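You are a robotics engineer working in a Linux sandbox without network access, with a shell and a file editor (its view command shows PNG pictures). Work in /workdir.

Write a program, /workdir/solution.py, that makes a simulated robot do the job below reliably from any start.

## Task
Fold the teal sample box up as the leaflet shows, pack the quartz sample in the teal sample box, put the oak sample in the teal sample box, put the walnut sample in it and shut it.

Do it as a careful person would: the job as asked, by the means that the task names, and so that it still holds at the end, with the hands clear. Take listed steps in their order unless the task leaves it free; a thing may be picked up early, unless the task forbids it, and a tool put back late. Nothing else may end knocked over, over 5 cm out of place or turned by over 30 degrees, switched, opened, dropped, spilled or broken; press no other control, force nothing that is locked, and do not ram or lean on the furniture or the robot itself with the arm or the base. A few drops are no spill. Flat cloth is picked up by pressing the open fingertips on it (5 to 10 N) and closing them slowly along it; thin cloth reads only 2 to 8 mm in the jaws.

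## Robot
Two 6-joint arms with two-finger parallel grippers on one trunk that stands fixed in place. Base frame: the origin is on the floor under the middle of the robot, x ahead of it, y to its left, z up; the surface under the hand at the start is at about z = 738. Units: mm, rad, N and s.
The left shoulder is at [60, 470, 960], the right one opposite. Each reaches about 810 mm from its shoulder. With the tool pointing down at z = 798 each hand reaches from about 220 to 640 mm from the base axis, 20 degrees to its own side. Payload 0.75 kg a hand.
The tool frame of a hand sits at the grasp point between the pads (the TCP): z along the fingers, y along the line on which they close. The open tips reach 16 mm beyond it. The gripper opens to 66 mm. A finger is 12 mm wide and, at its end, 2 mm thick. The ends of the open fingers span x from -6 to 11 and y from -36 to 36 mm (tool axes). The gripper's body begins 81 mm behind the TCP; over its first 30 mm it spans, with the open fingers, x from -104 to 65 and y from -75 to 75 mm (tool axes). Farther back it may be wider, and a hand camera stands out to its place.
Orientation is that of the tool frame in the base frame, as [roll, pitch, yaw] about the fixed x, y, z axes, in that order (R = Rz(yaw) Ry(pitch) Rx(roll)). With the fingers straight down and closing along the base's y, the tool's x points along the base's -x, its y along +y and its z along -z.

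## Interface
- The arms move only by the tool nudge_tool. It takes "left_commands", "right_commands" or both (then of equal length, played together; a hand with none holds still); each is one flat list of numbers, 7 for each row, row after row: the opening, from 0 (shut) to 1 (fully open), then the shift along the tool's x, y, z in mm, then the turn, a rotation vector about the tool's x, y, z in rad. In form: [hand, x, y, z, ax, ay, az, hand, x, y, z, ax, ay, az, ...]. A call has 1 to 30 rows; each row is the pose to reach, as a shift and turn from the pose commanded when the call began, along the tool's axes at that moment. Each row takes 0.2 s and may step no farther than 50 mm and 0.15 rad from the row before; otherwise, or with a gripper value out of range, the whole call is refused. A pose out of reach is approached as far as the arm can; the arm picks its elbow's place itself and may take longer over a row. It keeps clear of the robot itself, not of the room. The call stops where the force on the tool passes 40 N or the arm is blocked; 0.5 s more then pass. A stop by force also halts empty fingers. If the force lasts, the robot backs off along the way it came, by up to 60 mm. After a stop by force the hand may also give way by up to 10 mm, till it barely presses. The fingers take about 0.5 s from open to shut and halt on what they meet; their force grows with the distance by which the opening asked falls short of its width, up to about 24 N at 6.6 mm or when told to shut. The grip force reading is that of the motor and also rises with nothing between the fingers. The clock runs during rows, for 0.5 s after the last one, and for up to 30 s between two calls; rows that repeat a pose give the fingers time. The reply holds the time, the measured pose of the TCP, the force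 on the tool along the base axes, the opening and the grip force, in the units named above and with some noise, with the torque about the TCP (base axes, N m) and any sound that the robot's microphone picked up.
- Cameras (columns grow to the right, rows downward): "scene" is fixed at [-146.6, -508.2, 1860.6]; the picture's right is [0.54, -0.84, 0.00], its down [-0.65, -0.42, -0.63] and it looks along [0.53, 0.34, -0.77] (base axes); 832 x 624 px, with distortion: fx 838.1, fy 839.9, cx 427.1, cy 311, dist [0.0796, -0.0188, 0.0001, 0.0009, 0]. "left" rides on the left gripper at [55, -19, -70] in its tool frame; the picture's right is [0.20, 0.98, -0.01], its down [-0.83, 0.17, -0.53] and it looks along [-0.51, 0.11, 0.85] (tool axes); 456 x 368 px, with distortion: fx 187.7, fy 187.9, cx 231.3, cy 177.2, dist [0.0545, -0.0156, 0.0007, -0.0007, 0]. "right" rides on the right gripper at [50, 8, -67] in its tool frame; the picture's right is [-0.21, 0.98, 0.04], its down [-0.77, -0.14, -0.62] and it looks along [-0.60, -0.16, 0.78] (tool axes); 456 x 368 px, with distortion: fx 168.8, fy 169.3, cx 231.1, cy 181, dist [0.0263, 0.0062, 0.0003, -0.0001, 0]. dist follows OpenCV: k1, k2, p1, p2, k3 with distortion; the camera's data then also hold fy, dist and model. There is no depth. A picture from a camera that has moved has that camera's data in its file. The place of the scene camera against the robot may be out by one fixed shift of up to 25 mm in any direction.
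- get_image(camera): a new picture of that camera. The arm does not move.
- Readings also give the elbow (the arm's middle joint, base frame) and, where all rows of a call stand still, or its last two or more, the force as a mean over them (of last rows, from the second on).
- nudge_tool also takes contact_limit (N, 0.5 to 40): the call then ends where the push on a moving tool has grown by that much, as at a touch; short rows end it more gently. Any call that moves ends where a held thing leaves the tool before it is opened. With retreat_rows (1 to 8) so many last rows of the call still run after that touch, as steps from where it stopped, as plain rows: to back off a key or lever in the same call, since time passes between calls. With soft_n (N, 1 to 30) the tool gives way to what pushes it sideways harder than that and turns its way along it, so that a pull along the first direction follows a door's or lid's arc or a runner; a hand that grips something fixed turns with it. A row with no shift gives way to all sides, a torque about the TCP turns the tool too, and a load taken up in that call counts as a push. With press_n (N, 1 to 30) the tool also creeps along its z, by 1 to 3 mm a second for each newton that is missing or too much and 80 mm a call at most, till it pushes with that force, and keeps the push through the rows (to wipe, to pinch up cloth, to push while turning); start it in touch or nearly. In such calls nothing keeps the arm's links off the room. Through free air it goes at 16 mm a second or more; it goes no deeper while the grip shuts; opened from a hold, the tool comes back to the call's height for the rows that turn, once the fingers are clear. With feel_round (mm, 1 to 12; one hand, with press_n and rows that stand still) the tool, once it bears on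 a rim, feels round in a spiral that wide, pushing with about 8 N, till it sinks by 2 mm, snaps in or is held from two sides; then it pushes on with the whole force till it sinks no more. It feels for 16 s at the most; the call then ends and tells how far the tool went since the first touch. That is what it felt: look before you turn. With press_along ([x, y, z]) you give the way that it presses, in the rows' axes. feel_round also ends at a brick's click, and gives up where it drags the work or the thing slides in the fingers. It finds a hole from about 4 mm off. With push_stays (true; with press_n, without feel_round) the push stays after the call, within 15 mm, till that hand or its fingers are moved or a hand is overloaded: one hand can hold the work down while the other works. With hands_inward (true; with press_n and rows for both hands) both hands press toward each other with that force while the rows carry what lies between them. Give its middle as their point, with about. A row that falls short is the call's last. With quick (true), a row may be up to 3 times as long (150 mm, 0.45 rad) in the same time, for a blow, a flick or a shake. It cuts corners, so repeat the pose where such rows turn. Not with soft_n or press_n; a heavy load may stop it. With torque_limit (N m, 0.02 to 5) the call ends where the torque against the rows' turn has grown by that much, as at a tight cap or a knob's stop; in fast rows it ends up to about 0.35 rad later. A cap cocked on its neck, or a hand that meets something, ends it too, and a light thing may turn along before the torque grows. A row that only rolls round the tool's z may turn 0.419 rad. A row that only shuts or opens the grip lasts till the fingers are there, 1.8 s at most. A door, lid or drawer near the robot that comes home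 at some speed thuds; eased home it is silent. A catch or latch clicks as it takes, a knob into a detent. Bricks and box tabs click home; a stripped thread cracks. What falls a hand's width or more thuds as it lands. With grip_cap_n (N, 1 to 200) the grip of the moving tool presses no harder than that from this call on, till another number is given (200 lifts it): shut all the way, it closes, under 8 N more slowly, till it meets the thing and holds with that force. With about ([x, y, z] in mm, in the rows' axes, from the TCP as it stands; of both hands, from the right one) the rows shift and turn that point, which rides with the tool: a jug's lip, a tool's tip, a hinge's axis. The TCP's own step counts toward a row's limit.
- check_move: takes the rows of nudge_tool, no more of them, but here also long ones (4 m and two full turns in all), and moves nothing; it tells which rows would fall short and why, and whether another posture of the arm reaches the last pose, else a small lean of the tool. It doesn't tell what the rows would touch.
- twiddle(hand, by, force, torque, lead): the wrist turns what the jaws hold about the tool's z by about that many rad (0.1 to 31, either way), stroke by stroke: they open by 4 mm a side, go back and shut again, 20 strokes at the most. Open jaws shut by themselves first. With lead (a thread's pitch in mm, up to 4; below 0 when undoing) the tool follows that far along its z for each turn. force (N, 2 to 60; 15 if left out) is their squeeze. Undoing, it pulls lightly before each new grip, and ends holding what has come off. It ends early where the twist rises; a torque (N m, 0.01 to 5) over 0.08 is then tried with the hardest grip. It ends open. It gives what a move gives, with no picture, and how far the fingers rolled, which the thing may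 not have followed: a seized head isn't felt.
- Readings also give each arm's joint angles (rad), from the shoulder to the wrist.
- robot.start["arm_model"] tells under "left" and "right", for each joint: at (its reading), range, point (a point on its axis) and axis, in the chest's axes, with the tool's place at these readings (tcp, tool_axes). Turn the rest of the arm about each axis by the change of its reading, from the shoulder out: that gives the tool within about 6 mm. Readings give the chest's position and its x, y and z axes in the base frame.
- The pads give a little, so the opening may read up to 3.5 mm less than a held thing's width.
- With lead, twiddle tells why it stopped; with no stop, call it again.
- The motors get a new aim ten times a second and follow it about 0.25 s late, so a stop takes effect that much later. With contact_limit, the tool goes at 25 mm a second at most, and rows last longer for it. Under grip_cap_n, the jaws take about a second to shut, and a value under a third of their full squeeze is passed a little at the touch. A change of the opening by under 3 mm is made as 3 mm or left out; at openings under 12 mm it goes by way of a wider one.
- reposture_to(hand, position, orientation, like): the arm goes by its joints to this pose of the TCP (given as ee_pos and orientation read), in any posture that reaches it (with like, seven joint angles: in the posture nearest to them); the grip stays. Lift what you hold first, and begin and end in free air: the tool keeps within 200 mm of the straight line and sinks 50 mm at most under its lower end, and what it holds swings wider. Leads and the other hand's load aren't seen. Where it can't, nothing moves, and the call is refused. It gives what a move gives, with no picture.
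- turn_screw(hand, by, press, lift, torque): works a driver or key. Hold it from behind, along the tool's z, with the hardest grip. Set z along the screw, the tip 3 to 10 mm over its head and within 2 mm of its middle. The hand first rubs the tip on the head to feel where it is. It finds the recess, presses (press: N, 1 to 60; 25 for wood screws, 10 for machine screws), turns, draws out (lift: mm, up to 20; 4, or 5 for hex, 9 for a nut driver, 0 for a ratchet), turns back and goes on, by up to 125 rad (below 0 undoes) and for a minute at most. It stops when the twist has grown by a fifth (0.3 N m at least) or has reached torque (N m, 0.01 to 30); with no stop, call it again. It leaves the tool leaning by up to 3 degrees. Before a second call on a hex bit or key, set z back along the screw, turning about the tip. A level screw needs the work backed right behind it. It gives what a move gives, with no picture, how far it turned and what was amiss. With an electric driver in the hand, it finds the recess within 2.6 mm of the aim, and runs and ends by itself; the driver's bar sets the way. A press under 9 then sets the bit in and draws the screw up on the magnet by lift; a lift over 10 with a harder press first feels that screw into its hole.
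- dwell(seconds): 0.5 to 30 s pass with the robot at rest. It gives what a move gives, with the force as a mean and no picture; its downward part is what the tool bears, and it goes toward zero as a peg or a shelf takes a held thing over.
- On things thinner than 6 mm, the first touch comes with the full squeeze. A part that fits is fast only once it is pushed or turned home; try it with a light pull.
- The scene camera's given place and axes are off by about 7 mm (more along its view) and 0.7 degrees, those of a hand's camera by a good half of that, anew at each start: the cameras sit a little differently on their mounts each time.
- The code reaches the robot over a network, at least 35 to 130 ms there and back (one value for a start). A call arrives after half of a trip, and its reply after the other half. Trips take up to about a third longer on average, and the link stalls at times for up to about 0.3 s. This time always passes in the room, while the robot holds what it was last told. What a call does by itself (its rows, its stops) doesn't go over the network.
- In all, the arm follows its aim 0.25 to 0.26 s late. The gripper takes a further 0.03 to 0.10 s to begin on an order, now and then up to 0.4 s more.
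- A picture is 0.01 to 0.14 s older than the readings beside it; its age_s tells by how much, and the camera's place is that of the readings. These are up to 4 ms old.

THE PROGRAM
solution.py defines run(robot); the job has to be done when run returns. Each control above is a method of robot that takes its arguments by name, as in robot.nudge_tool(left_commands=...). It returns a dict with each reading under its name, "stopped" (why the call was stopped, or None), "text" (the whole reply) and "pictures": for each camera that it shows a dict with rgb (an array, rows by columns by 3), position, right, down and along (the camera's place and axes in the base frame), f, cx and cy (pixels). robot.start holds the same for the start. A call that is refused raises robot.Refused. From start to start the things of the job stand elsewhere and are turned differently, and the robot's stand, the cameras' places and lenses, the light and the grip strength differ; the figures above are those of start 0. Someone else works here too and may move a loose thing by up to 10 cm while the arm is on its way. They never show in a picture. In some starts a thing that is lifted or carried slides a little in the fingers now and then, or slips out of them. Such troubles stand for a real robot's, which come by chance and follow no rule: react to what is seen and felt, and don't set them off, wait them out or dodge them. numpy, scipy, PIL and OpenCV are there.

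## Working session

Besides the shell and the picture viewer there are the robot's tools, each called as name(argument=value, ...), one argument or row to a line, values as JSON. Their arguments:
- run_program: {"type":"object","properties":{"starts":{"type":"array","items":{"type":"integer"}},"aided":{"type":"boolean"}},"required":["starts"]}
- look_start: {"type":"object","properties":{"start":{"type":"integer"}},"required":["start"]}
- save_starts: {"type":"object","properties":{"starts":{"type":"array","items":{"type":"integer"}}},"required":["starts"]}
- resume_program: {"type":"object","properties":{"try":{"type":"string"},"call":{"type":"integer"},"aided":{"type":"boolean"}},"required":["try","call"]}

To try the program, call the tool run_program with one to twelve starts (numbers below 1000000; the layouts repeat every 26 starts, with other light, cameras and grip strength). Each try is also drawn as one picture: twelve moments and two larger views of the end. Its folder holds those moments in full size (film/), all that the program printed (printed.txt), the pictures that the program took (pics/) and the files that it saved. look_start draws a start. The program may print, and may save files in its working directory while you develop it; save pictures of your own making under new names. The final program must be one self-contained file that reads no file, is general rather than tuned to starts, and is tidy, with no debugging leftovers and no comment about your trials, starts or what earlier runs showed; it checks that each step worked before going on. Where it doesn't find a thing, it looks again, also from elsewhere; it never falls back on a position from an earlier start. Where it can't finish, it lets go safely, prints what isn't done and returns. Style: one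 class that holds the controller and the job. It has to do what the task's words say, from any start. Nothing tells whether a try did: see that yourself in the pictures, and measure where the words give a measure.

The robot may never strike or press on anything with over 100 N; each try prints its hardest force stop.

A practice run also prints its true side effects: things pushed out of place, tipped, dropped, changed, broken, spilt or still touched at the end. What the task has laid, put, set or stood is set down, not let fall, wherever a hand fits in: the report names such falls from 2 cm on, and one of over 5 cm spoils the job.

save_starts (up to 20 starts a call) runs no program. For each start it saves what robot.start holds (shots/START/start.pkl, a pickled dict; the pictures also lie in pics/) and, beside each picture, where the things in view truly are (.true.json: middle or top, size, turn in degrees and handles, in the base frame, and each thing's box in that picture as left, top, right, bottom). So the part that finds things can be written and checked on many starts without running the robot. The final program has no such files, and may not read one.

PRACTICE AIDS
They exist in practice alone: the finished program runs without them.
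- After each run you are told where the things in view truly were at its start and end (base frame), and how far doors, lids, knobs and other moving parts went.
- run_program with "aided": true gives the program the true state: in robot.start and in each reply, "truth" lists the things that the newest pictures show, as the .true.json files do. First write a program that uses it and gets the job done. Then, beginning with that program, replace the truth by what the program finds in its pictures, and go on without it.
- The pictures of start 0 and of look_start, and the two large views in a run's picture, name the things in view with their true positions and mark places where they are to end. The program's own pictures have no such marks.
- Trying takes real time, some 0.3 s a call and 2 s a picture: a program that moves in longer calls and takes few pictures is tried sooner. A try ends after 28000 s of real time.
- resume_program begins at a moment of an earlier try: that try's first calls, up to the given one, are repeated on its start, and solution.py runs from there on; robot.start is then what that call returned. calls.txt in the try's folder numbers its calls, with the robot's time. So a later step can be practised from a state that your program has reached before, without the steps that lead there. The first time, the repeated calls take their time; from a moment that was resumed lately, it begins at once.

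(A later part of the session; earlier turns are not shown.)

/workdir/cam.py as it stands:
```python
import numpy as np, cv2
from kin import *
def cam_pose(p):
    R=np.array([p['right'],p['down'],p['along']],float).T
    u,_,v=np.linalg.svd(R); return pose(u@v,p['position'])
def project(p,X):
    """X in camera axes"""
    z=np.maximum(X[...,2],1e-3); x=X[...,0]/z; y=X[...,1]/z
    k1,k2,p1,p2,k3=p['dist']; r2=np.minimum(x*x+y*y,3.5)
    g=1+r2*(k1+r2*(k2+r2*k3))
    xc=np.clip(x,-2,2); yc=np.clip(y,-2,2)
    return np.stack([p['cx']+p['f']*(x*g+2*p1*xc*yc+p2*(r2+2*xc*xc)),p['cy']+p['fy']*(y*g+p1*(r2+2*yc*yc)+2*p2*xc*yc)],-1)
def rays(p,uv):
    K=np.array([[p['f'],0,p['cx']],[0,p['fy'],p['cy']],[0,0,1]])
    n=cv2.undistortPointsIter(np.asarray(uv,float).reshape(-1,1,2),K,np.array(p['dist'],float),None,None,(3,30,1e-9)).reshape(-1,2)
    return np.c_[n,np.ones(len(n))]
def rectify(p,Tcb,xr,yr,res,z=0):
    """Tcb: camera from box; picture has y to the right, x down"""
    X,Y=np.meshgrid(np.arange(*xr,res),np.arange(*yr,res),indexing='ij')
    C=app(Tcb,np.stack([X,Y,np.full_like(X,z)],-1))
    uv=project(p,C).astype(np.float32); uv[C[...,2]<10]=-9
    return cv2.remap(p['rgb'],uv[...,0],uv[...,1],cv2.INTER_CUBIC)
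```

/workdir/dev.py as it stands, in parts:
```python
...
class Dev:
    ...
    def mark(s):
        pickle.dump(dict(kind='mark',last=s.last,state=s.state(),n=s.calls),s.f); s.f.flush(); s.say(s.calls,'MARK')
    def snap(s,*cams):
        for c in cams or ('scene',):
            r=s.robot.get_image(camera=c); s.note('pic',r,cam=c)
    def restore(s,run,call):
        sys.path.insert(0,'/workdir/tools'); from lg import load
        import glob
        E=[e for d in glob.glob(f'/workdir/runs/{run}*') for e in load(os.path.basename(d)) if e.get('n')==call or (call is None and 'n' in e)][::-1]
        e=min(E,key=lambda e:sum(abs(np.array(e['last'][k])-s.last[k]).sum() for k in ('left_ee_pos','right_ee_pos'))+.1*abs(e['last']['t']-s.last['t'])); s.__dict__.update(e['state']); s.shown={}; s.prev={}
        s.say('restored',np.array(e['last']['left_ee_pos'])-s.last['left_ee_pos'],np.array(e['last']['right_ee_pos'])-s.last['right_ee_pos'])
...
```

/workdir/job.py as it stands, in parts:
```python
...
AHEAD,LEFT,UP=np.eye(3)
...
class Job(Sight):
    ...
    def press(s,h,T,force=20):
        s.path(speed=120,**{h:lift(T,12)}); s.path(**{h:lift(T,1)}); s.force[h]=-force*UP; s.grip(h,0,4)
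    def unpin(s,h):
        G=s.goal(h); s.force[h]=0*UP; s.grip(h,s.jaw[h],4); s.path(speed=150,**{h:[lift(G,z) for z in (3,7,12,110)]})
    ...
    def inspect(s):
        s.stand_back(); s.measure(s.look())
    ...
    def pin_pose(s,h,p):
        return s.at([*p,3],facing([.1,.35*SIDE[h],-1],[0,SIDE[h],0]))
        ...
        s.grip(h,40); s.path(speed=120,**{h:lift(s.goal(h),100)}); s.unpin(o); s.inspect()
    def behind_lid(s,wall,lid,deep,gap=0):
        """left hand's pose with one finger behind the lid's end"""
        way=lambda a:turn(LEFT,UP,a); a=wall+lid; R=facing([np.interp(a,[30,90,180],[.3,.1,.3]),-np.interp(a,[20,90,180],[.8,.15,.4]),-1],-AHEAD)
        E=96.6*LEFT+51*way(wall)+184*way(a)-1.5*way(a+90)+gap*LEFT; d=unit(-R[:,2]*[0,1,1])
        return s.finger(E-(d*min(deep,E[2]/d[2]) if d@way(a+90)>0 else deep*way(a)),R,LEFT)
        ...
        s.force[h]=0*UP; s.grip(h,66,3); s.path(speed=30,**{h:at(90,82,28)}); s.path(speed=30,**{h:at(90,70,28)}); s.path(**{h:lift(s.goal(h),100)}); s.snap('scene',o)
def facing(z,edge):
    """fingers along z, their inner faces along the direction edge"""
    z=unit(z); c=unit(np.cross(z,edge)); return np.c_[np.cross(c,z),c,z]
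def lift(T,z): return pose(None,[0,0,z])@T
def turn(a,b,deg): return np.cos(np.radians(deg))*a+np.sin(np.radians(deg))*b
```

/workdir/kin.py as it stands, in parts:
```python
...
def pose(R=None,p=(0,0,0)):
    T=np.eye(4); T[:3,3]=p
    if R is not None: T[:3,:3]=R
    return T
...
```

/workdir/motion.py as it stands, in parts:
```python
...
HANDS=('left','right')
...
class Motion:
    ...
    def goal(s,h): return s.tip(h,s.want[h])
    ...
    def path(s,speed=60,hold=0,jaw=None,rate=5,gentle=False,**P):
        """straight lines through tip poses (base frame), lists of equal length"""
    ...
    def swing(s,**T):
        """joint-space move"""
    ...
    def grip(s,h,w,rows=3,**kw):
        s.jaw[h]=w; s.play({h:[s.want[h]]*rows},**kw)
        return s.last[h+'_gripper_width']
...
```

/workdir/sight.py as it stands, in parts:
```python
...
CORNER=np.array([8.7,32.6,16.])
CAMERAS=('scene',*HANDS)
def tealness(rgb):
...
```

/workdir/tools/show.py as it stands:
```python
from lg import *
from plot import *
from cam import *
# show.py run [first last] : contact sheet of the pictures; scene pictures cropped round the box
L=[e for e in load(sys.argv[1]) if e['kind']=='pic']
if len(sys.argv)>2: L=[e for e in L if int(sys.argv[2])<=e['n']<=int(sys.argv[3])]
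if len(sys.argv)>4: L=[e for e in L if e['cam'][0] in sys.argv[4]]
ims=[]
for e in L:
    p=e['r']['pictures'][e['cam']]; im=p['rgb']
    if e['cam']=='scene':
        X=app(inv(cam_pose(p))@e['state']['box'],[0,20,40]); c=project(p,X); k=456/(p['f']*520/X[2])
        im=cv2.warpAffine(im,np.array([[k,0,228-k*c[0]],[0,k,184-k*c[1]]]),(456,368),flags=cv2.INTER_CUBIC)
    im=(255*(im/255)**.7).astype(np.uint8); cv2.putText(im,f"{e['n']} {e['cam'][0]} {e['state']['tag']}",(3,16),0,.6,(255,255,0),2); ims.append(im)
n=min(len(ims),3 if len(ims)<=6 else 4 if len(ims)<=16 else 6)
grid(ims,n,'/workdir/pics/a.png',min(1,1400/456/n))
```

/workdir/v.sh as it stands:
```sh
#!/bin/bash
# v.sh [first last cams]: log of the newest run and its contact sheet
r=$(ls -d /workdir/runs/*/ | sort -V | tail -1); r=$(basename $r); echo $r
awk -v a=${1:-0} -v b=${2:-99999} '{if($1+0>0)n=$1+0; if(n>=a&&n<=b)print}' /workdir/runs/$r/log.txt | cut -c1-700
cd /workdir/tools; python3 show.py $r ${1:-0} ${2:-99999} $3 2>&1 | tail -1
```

```bash
cd /workdir
python3 - <<'E'
t=open('sight.py').read(); t=t.replace("CAMERAS=('scene',*HANDS)","CAMERAS=(*HANDS,'scene')"); open('sight.py','w').write(t)
t=open('job.py').read()
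a=t.index("    def behind_lid(s"); b=t.index("def facing")
new='''    def lift_lid(s):
        """bend the lid up by its near wing, so that a finger fits under it"""
        h,o='left','right'; s.tag='lift'; way=lambda a:turn(LEFT,UP,a); a=s.fold['lid']; P=s.pin_pose(o,(-50,0))
        at=lambda a:s.at(np.array([-86,147.7,0])+115*way(a)+14*way(a+90),facing([-.1,a/150,-1],LEFT))
        s.jaw={h:36.,o:0.}; s.swing(**{o:lift(P,90),h:lift(at(a),70)}); s.press(o,P,15); s.path(speed=100,**{h:at(a)}); s.grip(h,0,1)
        s.path(**{h:[at(b) for b in np.linspace(a,52,6)[1:]]}); s.path(**{h:[at(b) for b in (40,28,16)]})
        s.grip(h,36,1); s.path(speed=120,**{h:lift(s.goal(h),80)}); s.unpin(o); s.inspect()
    def behind_lid(s,p,a):
        """left hand's pose, from the near side, with its shut fingers behind the lid that passes through p at the angle a"""
        R=facing([.7,-.25,-.67],-UP); n=turn(LEFT,UP,a+90)
        S=np.array([[i*(4.5+.28*d),j*(1+.42*d),-d] for d in range(40) for i in (1,-1) for j in (1,-1)])@R.T-[70,0,0]
        return s.at(np.array([-70,*p])-n*(S[S[:,0]>-88.5]@n).max(),R)
    def raise_back(s,P):
        h,o='left','right'; s.tag='bw'; R=s.behind_lid((0,0),0)[:3,:3]; at=lambda *p:pose(R,app(s.box,p))
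        s.jaw={h:0.,o:0.}; s.swing(**{o:lift(P,90),h:at(-115,305,110)}); s.press(o,P,15)
        s.path(speed=100,**{h:at(-115,305,12)}); s.path(speed=40,**{h:[at(-100,305,5),at(-80,305,5),at(-68,303,20)]})
        s.force[h]=s.box[:3,:3]@[1,-1.5,0]
        for p in ((270,40),(220,42),(170,45),(135,62),(110,80)): s.path(speed=80,**{h:at(-68,*p)})
        s.tilt_lid(20,35)
    def tilt_lid(s,*angles):
        for b in angles:
            s.force['left']=s.box[:3,:3]@(-2*LEFT+4*turn(-LEFT,-UP,b)); s.path(speed=30,left=s.behind_lid((96.6*LEFT+51*UP+50*turn(UP,-LEFT,b))[1:],90+b))
    def shut_lid(s):
        h,o='left','right'; s.raise_back(s.at([-50,-94,54],facing([.2,.8,-1],-LEFT))); s.tag='shut'
        s.tilt_lid(50,62,72,80,86,92)
        s.snap(o,'scene'); s.force[h]=s.force[h]-8*UP; s.grip(h,0,3); s.snap(o,'scene'); s.mark()
        s.unpin(o); s.press(o,s.at([0,-65,54],facing([.2,.8,-1],-LEFT)),20); s.snap(o,'scene'); s.unpin(o)
        s.unpin(h); s.inspect()
'''
open('job.py','w').write(t[:a]+new+t[b:])
E
cat > solution.py <<'E'
import sys; sys.path.insert(0,'/workdir')
from dev import *
@guarded
def run(s):
    s.restore('059',650); s.snap('scene')
    s.lift_lid(); s.mark()
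    s.raise_back(s.pin_pose('right',(-50,-20))); s.snap('scene')
    s.force['left']=0*UP; G=s.goal('left'); s.path(left=[pose(G[:3,:3],app(s.box,p)) for p in ((-68,135,62),(-68,220,35),(-115,260,30),(-115,260,150))]); s.unpin('right'); s.snap('scene'); s.mark()
    s.shut_lid()
    s.mark()
E
```

```text
(no output)
```

resume_program(
  try="059_start19",
  call=650,
  aided=true,
)

```text
start 19: the program ran to its end; ended at 1209 s after 79 calls; force stops 0; side effects: none; picture: runs/062_start19/film.png
truly, at the start (base frame, mm): teal sample box middle [288.0, -67.0, 750.0], turned 15.0 degrees; quartz sample middle [581.0, -213.0, 759.0], turned -159.0 degrees; teal sample box inside top [288.0, -65.0, 752.0], turned 15.0 degrees; oak sample middle [245.0, -330.0, 759.0], turned 161.0 degrees; walnut sample middle [474.0, -443.0, 759.0], turned 27.0 degrees; teal sample box right side middle [402.0, -37.0, 750.0], turned to 0.0 degrees (shut 90.0, open 0.0); teal sample box right back ear middle [370.0, 81.0, 750.0], turned to 0.0 degrees (shut 90.0, open 0.0); teal sample box back wall middle [257.0, 51.0, 750.0], turned to -0.0 degrees (shut 90.0, open 0.0); teal sample box right front ear middle [433.0, -156.0, 750.0], turned to -0.0 degrees (shut 90.0, open 0.0); teal sample box front wall middle [319.0, -185.0, 750.0], turned to -0.0 degrees (shut 90.0, open 0.0); teal sample box left side middle [175.0, -97.0, 750.0], turned to 0.0 degrees (shut 90.0, open 0.0); teal sample box right lid wing middle [330.0, 195.0, 750.0], turned to 0.0 degrees (shut 90.0, open 0.0); teal sample box wall top middle [327.0, -213.0, 750.0], turned to -0.0 degrees (shut 90.0, open 0.0); teal sample box lid middle [227.0, 165.0, 750.0], turned to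 0.0 degrees (shut 90.0, open 0.0); teal sample box inner wall middle [334.0, -241.0, 750.0], turned to 0.0 degrees (shut 90.0, open 0.0); teal sample box left front ear middle [206.0, -215.0, 750.0], turned to -0.0 degrees (shut 90.0, open 0.0)
truly, at the end (base frame, mm): teal sample box middle [425.0, -32.0, 750.0], turned -7.0 degrees; quartz sample middle [581.0, -213.0, 759.0], turned -159.0 degrees; teal sample box inside top [425.0, -30.0, 752.0], turned -7.0 degrees; oak sample middle [245.0, -330.0, 759.0], turned 161.0 degrees; walnut sample middle [474.0, -443.0, 759.0], turned 27.0 degrees; teal sample box left lid wing middle [364.0, 167.0, 862.0], turned to 94.8 degrees (shut 90.0, open 0.0); teal sample box lid middle [450.0, 168.0, 845.0], turned to 11.7 degrees (shut 90.0, open 0.0); teal sample box lid flap middle [455.0, 214.0, 923.0], turned to 101.1 degrees (shut 90.0, open 0.0); teal sample box wall top middle [413.0, -125.0, 802.0], turned to 83.1 degrees (shut 90.0, open 0.0); teal sample box inner wall middle [414.0, -121.0, 777.0], turned to 96.1 degrees (shut 90.0, open 0.0); teal sample box front wall middle [413.0, -128.0, 776.0], turned to 89.5 degrees (shut 90.0, open 0.0); teal sample box right lid wing middle [532.0, 146.0, 862.0], turned to 97.6 degrees (shut 90.0, open 0.0); teal sample box left back ear middle [374.0, 68.0, 776.0], turned to 91.4 degrees (shut 90.0, open 0.0); teal sample box back wall middle [439.0, 85.0, 765.0], turned to 34.5 degrees (shut 90.0, open 0.0); teal sample box left side middle [334.0, -21.0, 776.0], turned to 89.6 degrees (shut 90.0, open 0.0); teal sample box right back ear middle [499.0, 51.0, 776.0], turned to 92.6 degrees (shut 90.0, open 0.0)
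truly, parts that move: teal sample box right side turns from 90 (shut) to 0 (open) degrees: 0 at the start, 0 to 89.2 on the way, 89.2 at the end; teal sample box right back ear turns from 90 (shut) to 0 (open) degrees: 0 at the start, 0 to 169.7 on the way, 92.6 at the end; teal sample box back wall turns from 90 (shut) to 0 (open) degrees: -0 at the start, -0.3 to 90.8 on the way, 34.5 at the end; teal sample box right front ear turns from 90 (shut) to 0 (open) degrees: -0 at the start, -0 to -0 on the way, -0 at the end; teal sample box front wall turns from 90 (shut) to 0 (open) degrees: -0 at the start, -0 to 89.6 on the way, 89.5 at the end; teal sample box left side turns from 90 (shut) to 0 (open) degrees: 0 at the start, 0 to 89.6 on the way, 89.6 at the end; teal sample box right lid wing turns from 90 (shut) to 0 (open) degrees: 0 at the start, 0 to 97.7 on the way, 97.6 at the end; teal sample box wall top turns from 90 (shut) to 0 (open) degrees: -0 at the start, -0 to 83.1 on the way, 83.1 at the end
```

```bash
cd /workdir && ./v.sh
```

```text
062_start19
restored [0. 0. 0.] [ 0.1  0.  -0.2]
652 lift L(-85 249 87.6|-1 -1 0|w36 F-2 2 -2) R(-44 -11 99.2|3 0 1|w0 F4 7 -10) Lw=96 Ls=90 wt=83 iw=96 fw=90 flap=100 Lbe=91 Rs=89 Rbe=93
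653 lift L(-87 262 84.9|-1 -1 1|w36 F-1 1 0) R(-49 0 93.7|1 0 1|w0 F4 8 -10)
654 lift R(-50 -1 15.6|0 -1 1|w0 F5 9 -17)
655 lift R(-50 0 5.6|0 0 2|w0 F5 9 -18)
656 lift R(-49 1 5.2|1 1 1|w0 F3 5 -28)
657 lift L(-88 262 13.7|-2 -1 0|w36 F0 0 -9)
658 lift L(-88 262 12.8|-2 0 -1|w2 F0 0 -8)
659 lift L(-81 221 98.5|5 14 -1|w2 F6 -12 -5) R(-48 -1 4.9|2 -1 1|w0 F3 5 -29) lid=20 bw=20 bx=2
660 lift L(-82 251 49.6|4 -4 4|w2 F-1 2 -9) lid=15 bw=3
661 lift L(-82 251 49.5|4 -4 4|w36 F-1 2 -8) lid=5 bw=1
662 lift L(-87 254 125.0|-1 0 0|w36 F1 0 10)
663 lift R(-48 -1 5.0|2 -1 1|w0 F4 8 -18)
664 lift R(-49 -1 116.1|1 -1 2|w0 F0 1 3)
665 lift L(-35 160 142.6|1 -2 0|w66 F1 0 3) R(-23 -84 147.0|1 0 3|w66 F-1 -2 6) Rw=98
666 lift L(-18 153 150.6|2 -2 1|w66 F2 -1 -1) R(-17 -95 152.3|3 0 2|w66 F1 1 2)
   fold {'fw': 90, 'wt': 83, 'iw': 96, 'lid': 5, 'flap': 100, 'Ls': 90, 'Lfe': 90, 'Lbe': 91, 'Lw': 95, 'Rs': 89, 'Rfe': 90, 'Rbe': 93, 'Rw': 98} box [423.7 -26.5 748.7] -1.6
669 MARK
670 bw L(-115 304 109.5|0 -1 0|w0 F5 -3 -3) R(-48 -20 93.7|2 0 1|w0 F4 6 -11) bx=0
671 bw R(-48 -20 17.2|2 0 2|w0 F5 8 -18)
672 bw R(-48 -20 6.3|2 0 2|w0 F5 9 -19)
673 bw R(-48 -20 5.3|2 0 1|w0 F3 5 -30)
674 bw L(-117 304 11.6|-2 -1 0|w0 F18 -10 -16)
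675 bw L(-71 304 17.7|-3 1 -2|w0 F5 -2 -3) R(-46 -22 5.2|4 -2 1|w0 F3 6 -30) bw=3 bx=3 by=-4 byaw=-3
676 bw L(-71 266 40.6|-3 -4 1|w0 F9 -5 -3) lid=10 bw=8
677 bw L(-70 219 42.0|-2 -1 0|w0 F21 -18 -20) lid=15 bw=14
678 bw L(-70 172 42.5|-2 2 -3|w0 F3 -3 -3) R(-45 -23 5.0|5 -3 1|w0 F2 6 -30) lid=20 bw=27 bx=5 by=-6 byaw=-5
679 bw L(-70 137 59.5|-2 2 -3|w0 F-1 0 -1) lid=16 bw=57
680 bw L(-70 110 78.4|-2 0 -2|w0 F2 -3 7) bw=78
681 bw L(-78 74 97.2|-8 -6 -1|w0 F-1 -1 -1) lid=27 bw=91
682 bw L(-77 66 93.3|-7 -3 0|w0 F6 -10 -9) R(-43 -24 5.2|7 -4 1|w0 F2 7 -30) Lbe=96 lid=34 Rbe=96 bx=7 by=-9 !the right wrist leant on something, up to 6 N
684 bw L(-116 260 128.7|-1 0 1|w0 F27 -21 -17) Lbe=91 bw=36 Rbe=93 lid=12 !the right wrist leant on something, up to 4 N
685 bw L(-117 260 149.3|-2 0 -1|w0 F13 -10 -8)
686 bw L(-116 260 150.2|-1 0 0|w0 F17 -14 -10) R(-44 -24 5.4|6 -4 1|w0 F3 8 -17)
687 bw R(-49 -22 116.4|1 -2 2|w0 F0 1 3)
688 MARK
689 bw L(-114 295 117.8|-1 -1 -1|w0 F-3 3 2) R(-56 -75 140.4|1 0 2|w0 F3 4 -6)
690 bw L(-115 304 108.9|0 -1 -1|w0 F-38 27 24) R(-48 -94 145.4|2 0 1|w0 F2 2 1)
691 bw R(-47 -94 67.7|3 0 2|w0 F1 3 -10)
692 bw R(-47 -94 57.7|3 0 3|w0 F12 15 -14)
693 bw R(-47 -94 57.4|3 0 2|w0 F0 1 -25)
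694 bw L(-116 304 11.6|-1 -1 0|w0 F7 -3 -6) R(-47 -94 57.4|3 0 2|w0 F4 6 -26)
695 bw L(-68 302 19.6|0 -1 0|w0 F4 -1 -1)
696 bw L(-69 266 40.8|-1 -4 1|w0 F15 -9 -11)
697 bw L(-69 218 42.1|-1 -2 0|w0 F3 -2 -9)
698 bw L(-70 167 45.0|-2 -3 0|w0 F6 -6 -4)
699 bw L(-69 132 62.4|-1 -3 0|w0 F2 -2 -4)
700 bw L(-70 107 81.7|-2 -3 2|w0 F-2 3 6)
701 bw L(-82 69 98.9|-12 -11 1|w0 F-1 1 1)
702 bw L(-81 59 92.0|-11 -11 -1|w0 F5 -7 -3)
703 shut L(-80 52 82.7|-10 -8 -2|w0 F2 -2 -3)
704 shut L(-79 48 73.2|-9 -6 -4|w0 F-3 5 -1)
705 shut L(-77 45 65.8|-7 -5 -4|w0 F6 -9 -6)
706 shut L(-77 44 58.9|-7 -4 -4|w0 F2 -2 -5)
707 shut L(-77 44 53.7|-7 -3 -4|w0 F-3 5 -5)
708 shut L(-73 43 51.1|-3 -3 -2|w0 F0 -1 -6)
711 shut L(-72 43 50.2|-2 -3 -2|w0 F-6 7 -10)
713 MARK
714 shut R(-47 -94 57.4|3 0 2|w0 F2 3 -10)
715 shut R(-48 -96 165.0|2 -2 0|w0 F-4 -3 2)
716 shut R(1 -66 66.8|1 -1 1|w0 F8 9 -14)
717 shut R(2 -65 57.9|2 0 3|w0 F2 2 -9)
718 shut R(-2 -71 38.5|-2 -6 -16|w0 F2 3 -13)
721 shut R(0 -70 41.7|0 -5 -13|w0 F-3 -2 5)
722 shut R(1 -64 165.3|1 1 0|w0 F-8 -9 3)
723 shut L(-72 43 50.1|-2 -4 -3|w0 F3 -4 -3) R(1 -65 165.9|1 0 1|w0 F-5 -6 3)
724 shut L(-71 45 162.2|-1 -2 0|w0 F-4 6 8)
725 shut L(-11 106 165.1|1 -1 0|w66 F-4 5 6) R(-19 -92 151.5|-1 -1 0|w66 F2 2 -5)
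726 shut L(-19 153 151.4|1 -2 1|w66 F-2 3 -0) R(-19 -96 151.2|1 -1 1|w66 F4 5 -9)
   fold {'fw': 90, 'wt': 83, 'iw': 96, 'bw': 34, 'lid': 12, 'flap': 101, 'Ls': 90, 'Lfe': 90, 'Lbe': 91, 'Lw': 95, 'Rs': 89, 'Rfe': 90, 'Rbe': 93, 'Rw': 98} box [431.3 -34.8 748.7] -7.3
729 MARK
```

```bash
cd /workdir && ls && wc -l *.py && cat motion.py
```

```text
__pycache__
cam.py
dev.py
dev0.py
job.py
job_old.py
kin.py
motion.py
pics
runs
shots
sight.py
solution.py
start0
tools
v.sh
va.sh
   22 cam.py
   72 dev.py
   25 dev0.py
  162 job.py
   73 job_old.py
   47 kin.py
  145 motion.py
  125 sight.py
   10 solution.py
  681 total
import re
from cam import *
HANDS=('left','right')
TIP=pose(None,[4.0,0.0,16.0])
FRICTION=np.array([2.4,2.3,7.0,2.0,3.2,2.5])*1e-3
DRAG=np.array([0,1.64,0,0,1.,0])*1e-3
SAG=np.array([0,2.4,2.2,8.5,4.3,0])*1e-3
def gravity(h,q):
    T,P,A=chain(h,q); M=[(1,.79,P[1]+.7*(P[2]-P[1])),(2,.74,P[2]+.62*(P[3]-P[2])),(5,.85,app(T,[-4,0,-105]))]
    return sum(m*9.81e-3*(np.cross(c-P,[0,0,-1])*A).sum(1)*(np.arange(6)<=k) for k,m,c in M)
STIFF=np.array([70.,300.,310.,88.,150.,10.])
SOFTLO=QLO+[.05,.05,.5,.1,.05,.06]; SOFTHI=QHI-[.05,.06,.05,.1,.05,.06]
BODY=[[0,y,-102,29] for y in (-54,-20,20,54)]+[[-77,0,-115,40],[0,0,-150,38],[0,0,-200,40]]
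FINGER=[[12,13,-60,15.9],[-12,13,-60,15.9],[0,10,-35,15.9],[1,7,-15,11],[2,3,3,6]]
OTHER={'left':'right','right':'left'}
class Halt(Exception): pass
def heading(az,tilt):
    a,t=np.radians([az,tilt]); return np.array([np.sin(t)*np.cos(a),np.sin(t)*np.sin(a),-np.cos(t)])
def orient(az,tilt,yaz):
    """fingers tilted from straight down toward az; their closing line points (seen before tilting) to yaz"""
    a=np.radians(az)
    return rotmat(np.radians(tilt)*np.array([np.sin(a),-np.cos(a),0]))@rz(np.radians(yaz-90))@ry(np.pi)
class Motion:
    def __init__(s,robot):
        s.robot=robot; s.last=robot.start
        s.jaw={h:min(66.,s.last[h+'_gripper_width']) for h in HANDS}
        s.off={h:np.zeros(6) for h in HANDS}; s.shift={h:np.zeros(3) for h in HANDS}
        s.want={h:s.joints(h) for h in HANDS}
        s.cmd={h:fk(h,q-.77*SAG*gravity(h,q)) for h,q in s.want.items()}
        s.lean={h:np.zeros(6) for h in HANDS}
        s.bias={h:np.zeros(6) for h in HANDS}
        s.box=np.eye(4); s.floor=750.
        s.mount={h:inv(read_pose(s.last,h))@cam_pose(s.last['pictures'][h]) for h in HANDS if h in s.last['pictures']}
        s.force={h:np.zeros(3) for h in HANDS}; s.pushing=dict(s.force); s.finger_y={h:0. for h in HANDS}
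    def joints(s,h):
        q=read_q(s.last,h); J=jac(h,q)[:3]
        return q+J.T@np.linalg.solve(J@J.T+np.eye(3)*100**2,np.array(s.last[h+'_ee_pos'])-fk(h,q)[:3,3])
    def arm(s,h,q):
        T,P,A=chain(h,q+s.off[h]); T[:3,3]+=s.shift[h]
        return T,P+s.shift[h],A
    def tip(s,h,q=None): return s.arm(h,s.joints(h) if q is None else q)[0]@TIP
    def goal(s,h): return s.tip(h,s.want[h])
    def balls(s,h,q,jaw=None):
        """spheres that wrap the hand and forearm: centres, radii, last joint that moves them"""
        T,P,A=s.arm(h,q); w=(s.jaw[h] if jaw is None else jaw)/2
        L=np.array([*BODY,[*s.mount[h][:3,3]-[0,0,8],17]]+[[x,k*(w+y),z,r] for k in (1,-1) for x,y,z,r in FINGER])
        C=np.vstack([app(T,L[:,:3]),[P[3]+u*(P[2]-P[3]) for u in (.15,.3,.5)]])
        return C,np.r_[L[:,3],[34]*3],np.r_[[5]*len(L),[2]*3]
    def gaps(s,h,C,r,other):
        """clearances and the directions in which they grow"""
        d=np.c_[np.maximum(C[:,0]-185,0),0*r,np.maximum(C[:,2]-833,0)]+[1e-3,0,1e-3]; n=np.linalg.norm(d,axis=1)
        G=[(n-r-10,d/n[:,None]),(np.where(r>16,C[:,2]-r-s.floor,99),np.tile([0,0,1.],(len(r),1)))]
        if other is not None:
            D=C[:,None]-other[0]; n=np.linalg.norm(D,axis=2); g=n-r[:,None]-other[1]-10; k=g.argmin(1); i=np.arange(len(r))
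            G.append((g[i,k],D[i,k]/n[i,k,None]))
        return G
    def solve(s,h,T,near,other=None,stay=3.,jaw=None,firm=(25,25,25)):
        q=near.copy(); firm=np.array(firm,float); work=[0,s.finger_y[h],0]
        for it in range(40):
            F,P,A=s.arm(h,q); F=F@TIP
            J=[np.cross(A,app(F,work)-P).T*3,firm[:,None]*(F[:3,:3].T@A.T),stay*np.eye(6)]
            e=[3*(app(T,work)-app(F,work)),firm*rotvec(F[:3,:3].T@T[:3,:3]),stay*(near-q)]
            over=np.clip(q,SOFTLO,SOFTHI)-q; J.append(np.diag(600.*(over!=0))); e.append(600*over)
            C,r,j=s.balls(h,q,jaw); worst=0
            for g,n in s.gaps(h,C,r,other):
                for i in np.where(g<0)[0]:
                    J.append(1.5*(np.cross(A,C[i]-P)@n[i]*(np.arange(6)<=j[i]))[None]); e.append([-1.5*g[i]]); worst=max(worst,-g[i])
            J=np.vstack(J); d=np.linalg.solve(J.T@J+np.eye(6)*(20+it*it*2),J.T@np.concatenate(e))
            q=q+d*min(1,.25/(abs(d).max()+1e-12))
            if abs(d).max()<2e-4: break
        miss=max(np.linalg.norm(e[0])/3,worst/3,abs(over).max()*100)
        return q,miss,np.linalg.norm(e[1])/25
    def best(s,h,T,other=None):
        out=[]
        for b in (1,-1):
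            q=ik(h,T@inv(TIP))[0]
            if b<0: q[3:]=(q[3]%(2*np.pi))-np.pi,-q[4],(q[5]%(2*np.pi))-np.pi
            q,miss,turn=s.solve(h,T,np.clip(q-s.off[h],SOFTLO,SOFTHI),other,stay=.3)
            out.append((miss+3*turn+.15*abs(q[3])+.03*abs(q[5]),miss,q))
        _,miss,q=min(out,key=lambda o:o[0])
        if miss>2: raise Halt(f'{h} cannot reach {T[:3,3].round()} {q.round(2)} {miss:.1f}')
        return q
    def play(s,Q,jaws=None,rate=5,gentle=False,**kw):
        n=len(next(iter(Q.values()))); rows=[{h:(s.cmd[h],s.want[h],s.lean[h],s.jaw[h],s.pushing[h]) for h in Q}]
        for k in range(n):
            old=rows[-1]; new={}
            for h in Q:
                _,want,lean,jaw,F=old[h]; q=Q[h][k]; lean=np.clip(lean+(np.clip((q-want)/.0003,-.17,.17) if gentle else (q-want)/.0015),-1,1)
                d=s.force[h]-F; F=F+d/min(n-k,np.linalg.norm(d)//rate+1); g=gravity(h,q)
                push=jac(h,q+s.off[h],TIP[:3,3]+[0,s.finger_y[h],0])[:3].T@F*1e-3/STIFF
                new[h]=fk(h,np.clip(q+(FRICTION+DRAG*abs(g))*lean-SAG*g-s.bias[h]+push,QLO,QHI)),q,lean,jaws[h][k] if jaws and h in jaws else jaw,F
            parts=max(int(max(np.linalg.norm(D[:3,3])/48,np.linalg.norm(rotvec(D[:3,:3]))/.14))+1 for h in Q for D in [inv(old[h][0])@new[h][0]])
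            rows+=[{h:(blend(old[h][0],new[h][0],(i+1)/parts),*new[h][1:]) for h in Q} for i in range(parts)]
        for i in range(1,len(rows),30):
            call=rows[i:i+30]
            s.last=s.robot.nudge_tool(**{h+'_commands':[float(x) for r in call for D in [inv(s.cmd[h])@r[h][0]] for x in (r[h][3]/66,*D[:3,3],*rotvec(D[:3,:3]))] for h in Q},**kw)
            m=re.search(r'(?:stopped in|as the arm can:) row (\d+)',s.last['text'])
            for h in Q: s.cmd[h],s.want[h],s.lean[h],s.jaw[h],s.pushing[h]=call[int(m.group(1))-1 if m else -1][h]
            if s.last['stopped']:
                for h in HANDS: s.cmd[h]=read_pose(s.last,h); s.want[h]=s.joints(h); s.lean[h]=np.zeros(6); s.pushing[h]=s.force[h]=np.zeros(3)
            s.note('move')
            if m or s.last['stopped']: raise Halt(s.last['stopped'] or [l for l in s.last['text'].split('\n') if 'arm can' in l][0])
    def felt(s,h):
        """force that the fingertip exerts, from how far the joints with little friction are bent"""
        q=s.joints(h); bend=ik(h,s.cmd[h],q)[0]+SAG*gravity(h,q)-q; w=1/np.array([.25,3.9,2.3,.35,1.,.06])
        J=jac(h,q+s.off[h],TIP[:3,3]+[0,s.finger_y[h],0])[:3].T*1e-3
        return np.linalg.lstsq(J*w[:,None],STIFF*bend*w,rcond=None)[0]
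    def note(s,*a,**k): pass
    def path(s,speed=60,hold=0,jaw=None,rate=5,gentle=False,**P):
        """straight lines through tip poses (base frame), lists of equal length"""
        P={h:[s.goal(h)]+(list(v) if isinstance(v,list) else [v]) for h,v in P.items()}
        Q={h:[s.want[h]] for h in P}
        for k in range(1,len(next(iter(P.values())))):
            n=max(int(max(np.linalg.norm(v[k][:3,3]-v[k-1][:3,3])/(speed*.2),np.linalg.norm(rotvec(v[k][:3,:3].T@v[k-1][:3,:3]))/np.clip(speed*.0015,.04,.125)))+1 for v in P.values())
            for i in range(n):
                for h,v in P.items():
                    o=OTHER[h]; q,miss,turn=s.solve(h,blend(v[k-1],v[k],(i+1)/n),Q[h][-1],s.balls(o,Q[o][-1] if o in Q else s.want[o]),stay=8.)
                    if miss>2: raise Halt(f'{h} cannot reach {v[k][:3,3].round()} {q.round(2)} {miss:.1f}')
                    Q[h].append(q)
        parts=np.max([abs(np.diff(q,axis=0)).max(1) for q in Q.values()],0)//.2+1
        Q={h:[a+(b-a)*(i+1)/n for a,b,n in zip(q,q[1:],parts) for i in range(int(n))]+q[-1:]*hold for h,q in Q.items()}
        s.play(Q,{h:np.r_[np.linspace(s.jaw[h],w,len(Q[h])-hold+1)[1:],[w]*hold] for h,w in (jaw or {}).items()},rate,gentle)
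    def swing(s,**T):
        """joint-space move"""
        E={}
        for h in T:
            o=OTHER[h]; E[h]=s.best(h,T[h],s.balls(o,E.get(o,s.want[o])) if o in E or o not in T else None)
        n=2
        for h in T:
            F=[fk(h,s.want[h]+u*(E[h]-s.want[h])) for u in np.linspace(0,1,9)]
            n=max(n,int(8*1.57*max(max(np.linalg.norm(a[:3,3]-b[:3,3])/36,np.linalg.norm(rotvec(a[:3,:3].T@b[:3,:3]))/.125) for a,b in zip(F,F[1:])))+2)
        s.play({h:[s.want[h]+(.5-.5*np.cos(np.pi*(i+1)/n))*(E[h]-s.want[h]) for i in range(n)] for h in T})
    def settle(s,*hands,tol=1.0):
        for k in range(4):
            Q={}
            for h in hands:
                if np.linalg.norm(s.tip(h)[:3,3]-s.goal(h)[:3,3])>tol:
                    q=s.joints(h); Q[h]=[s.want[h]]; e=q-s.want[h]
                    s.bias[h]=np.clip(s.bias[h]+.7*e,-.04,.04); s.want[h]=s.want[h]+np.sign(e)*np.maximum(abs(e)-.001,0)
            if not Q: return
            s.play(Q)
    def grip(s,h,w,rows=3,**kw):
        s.jaw[h]=w; s.play({h:[s.want[h]]*rows},**kw)
        return s.last[h+'_gripper_width']
    def at(s,p,R,y=0): return s.box@pose(R,np.array(p,float)-R[:,1]*y)
```

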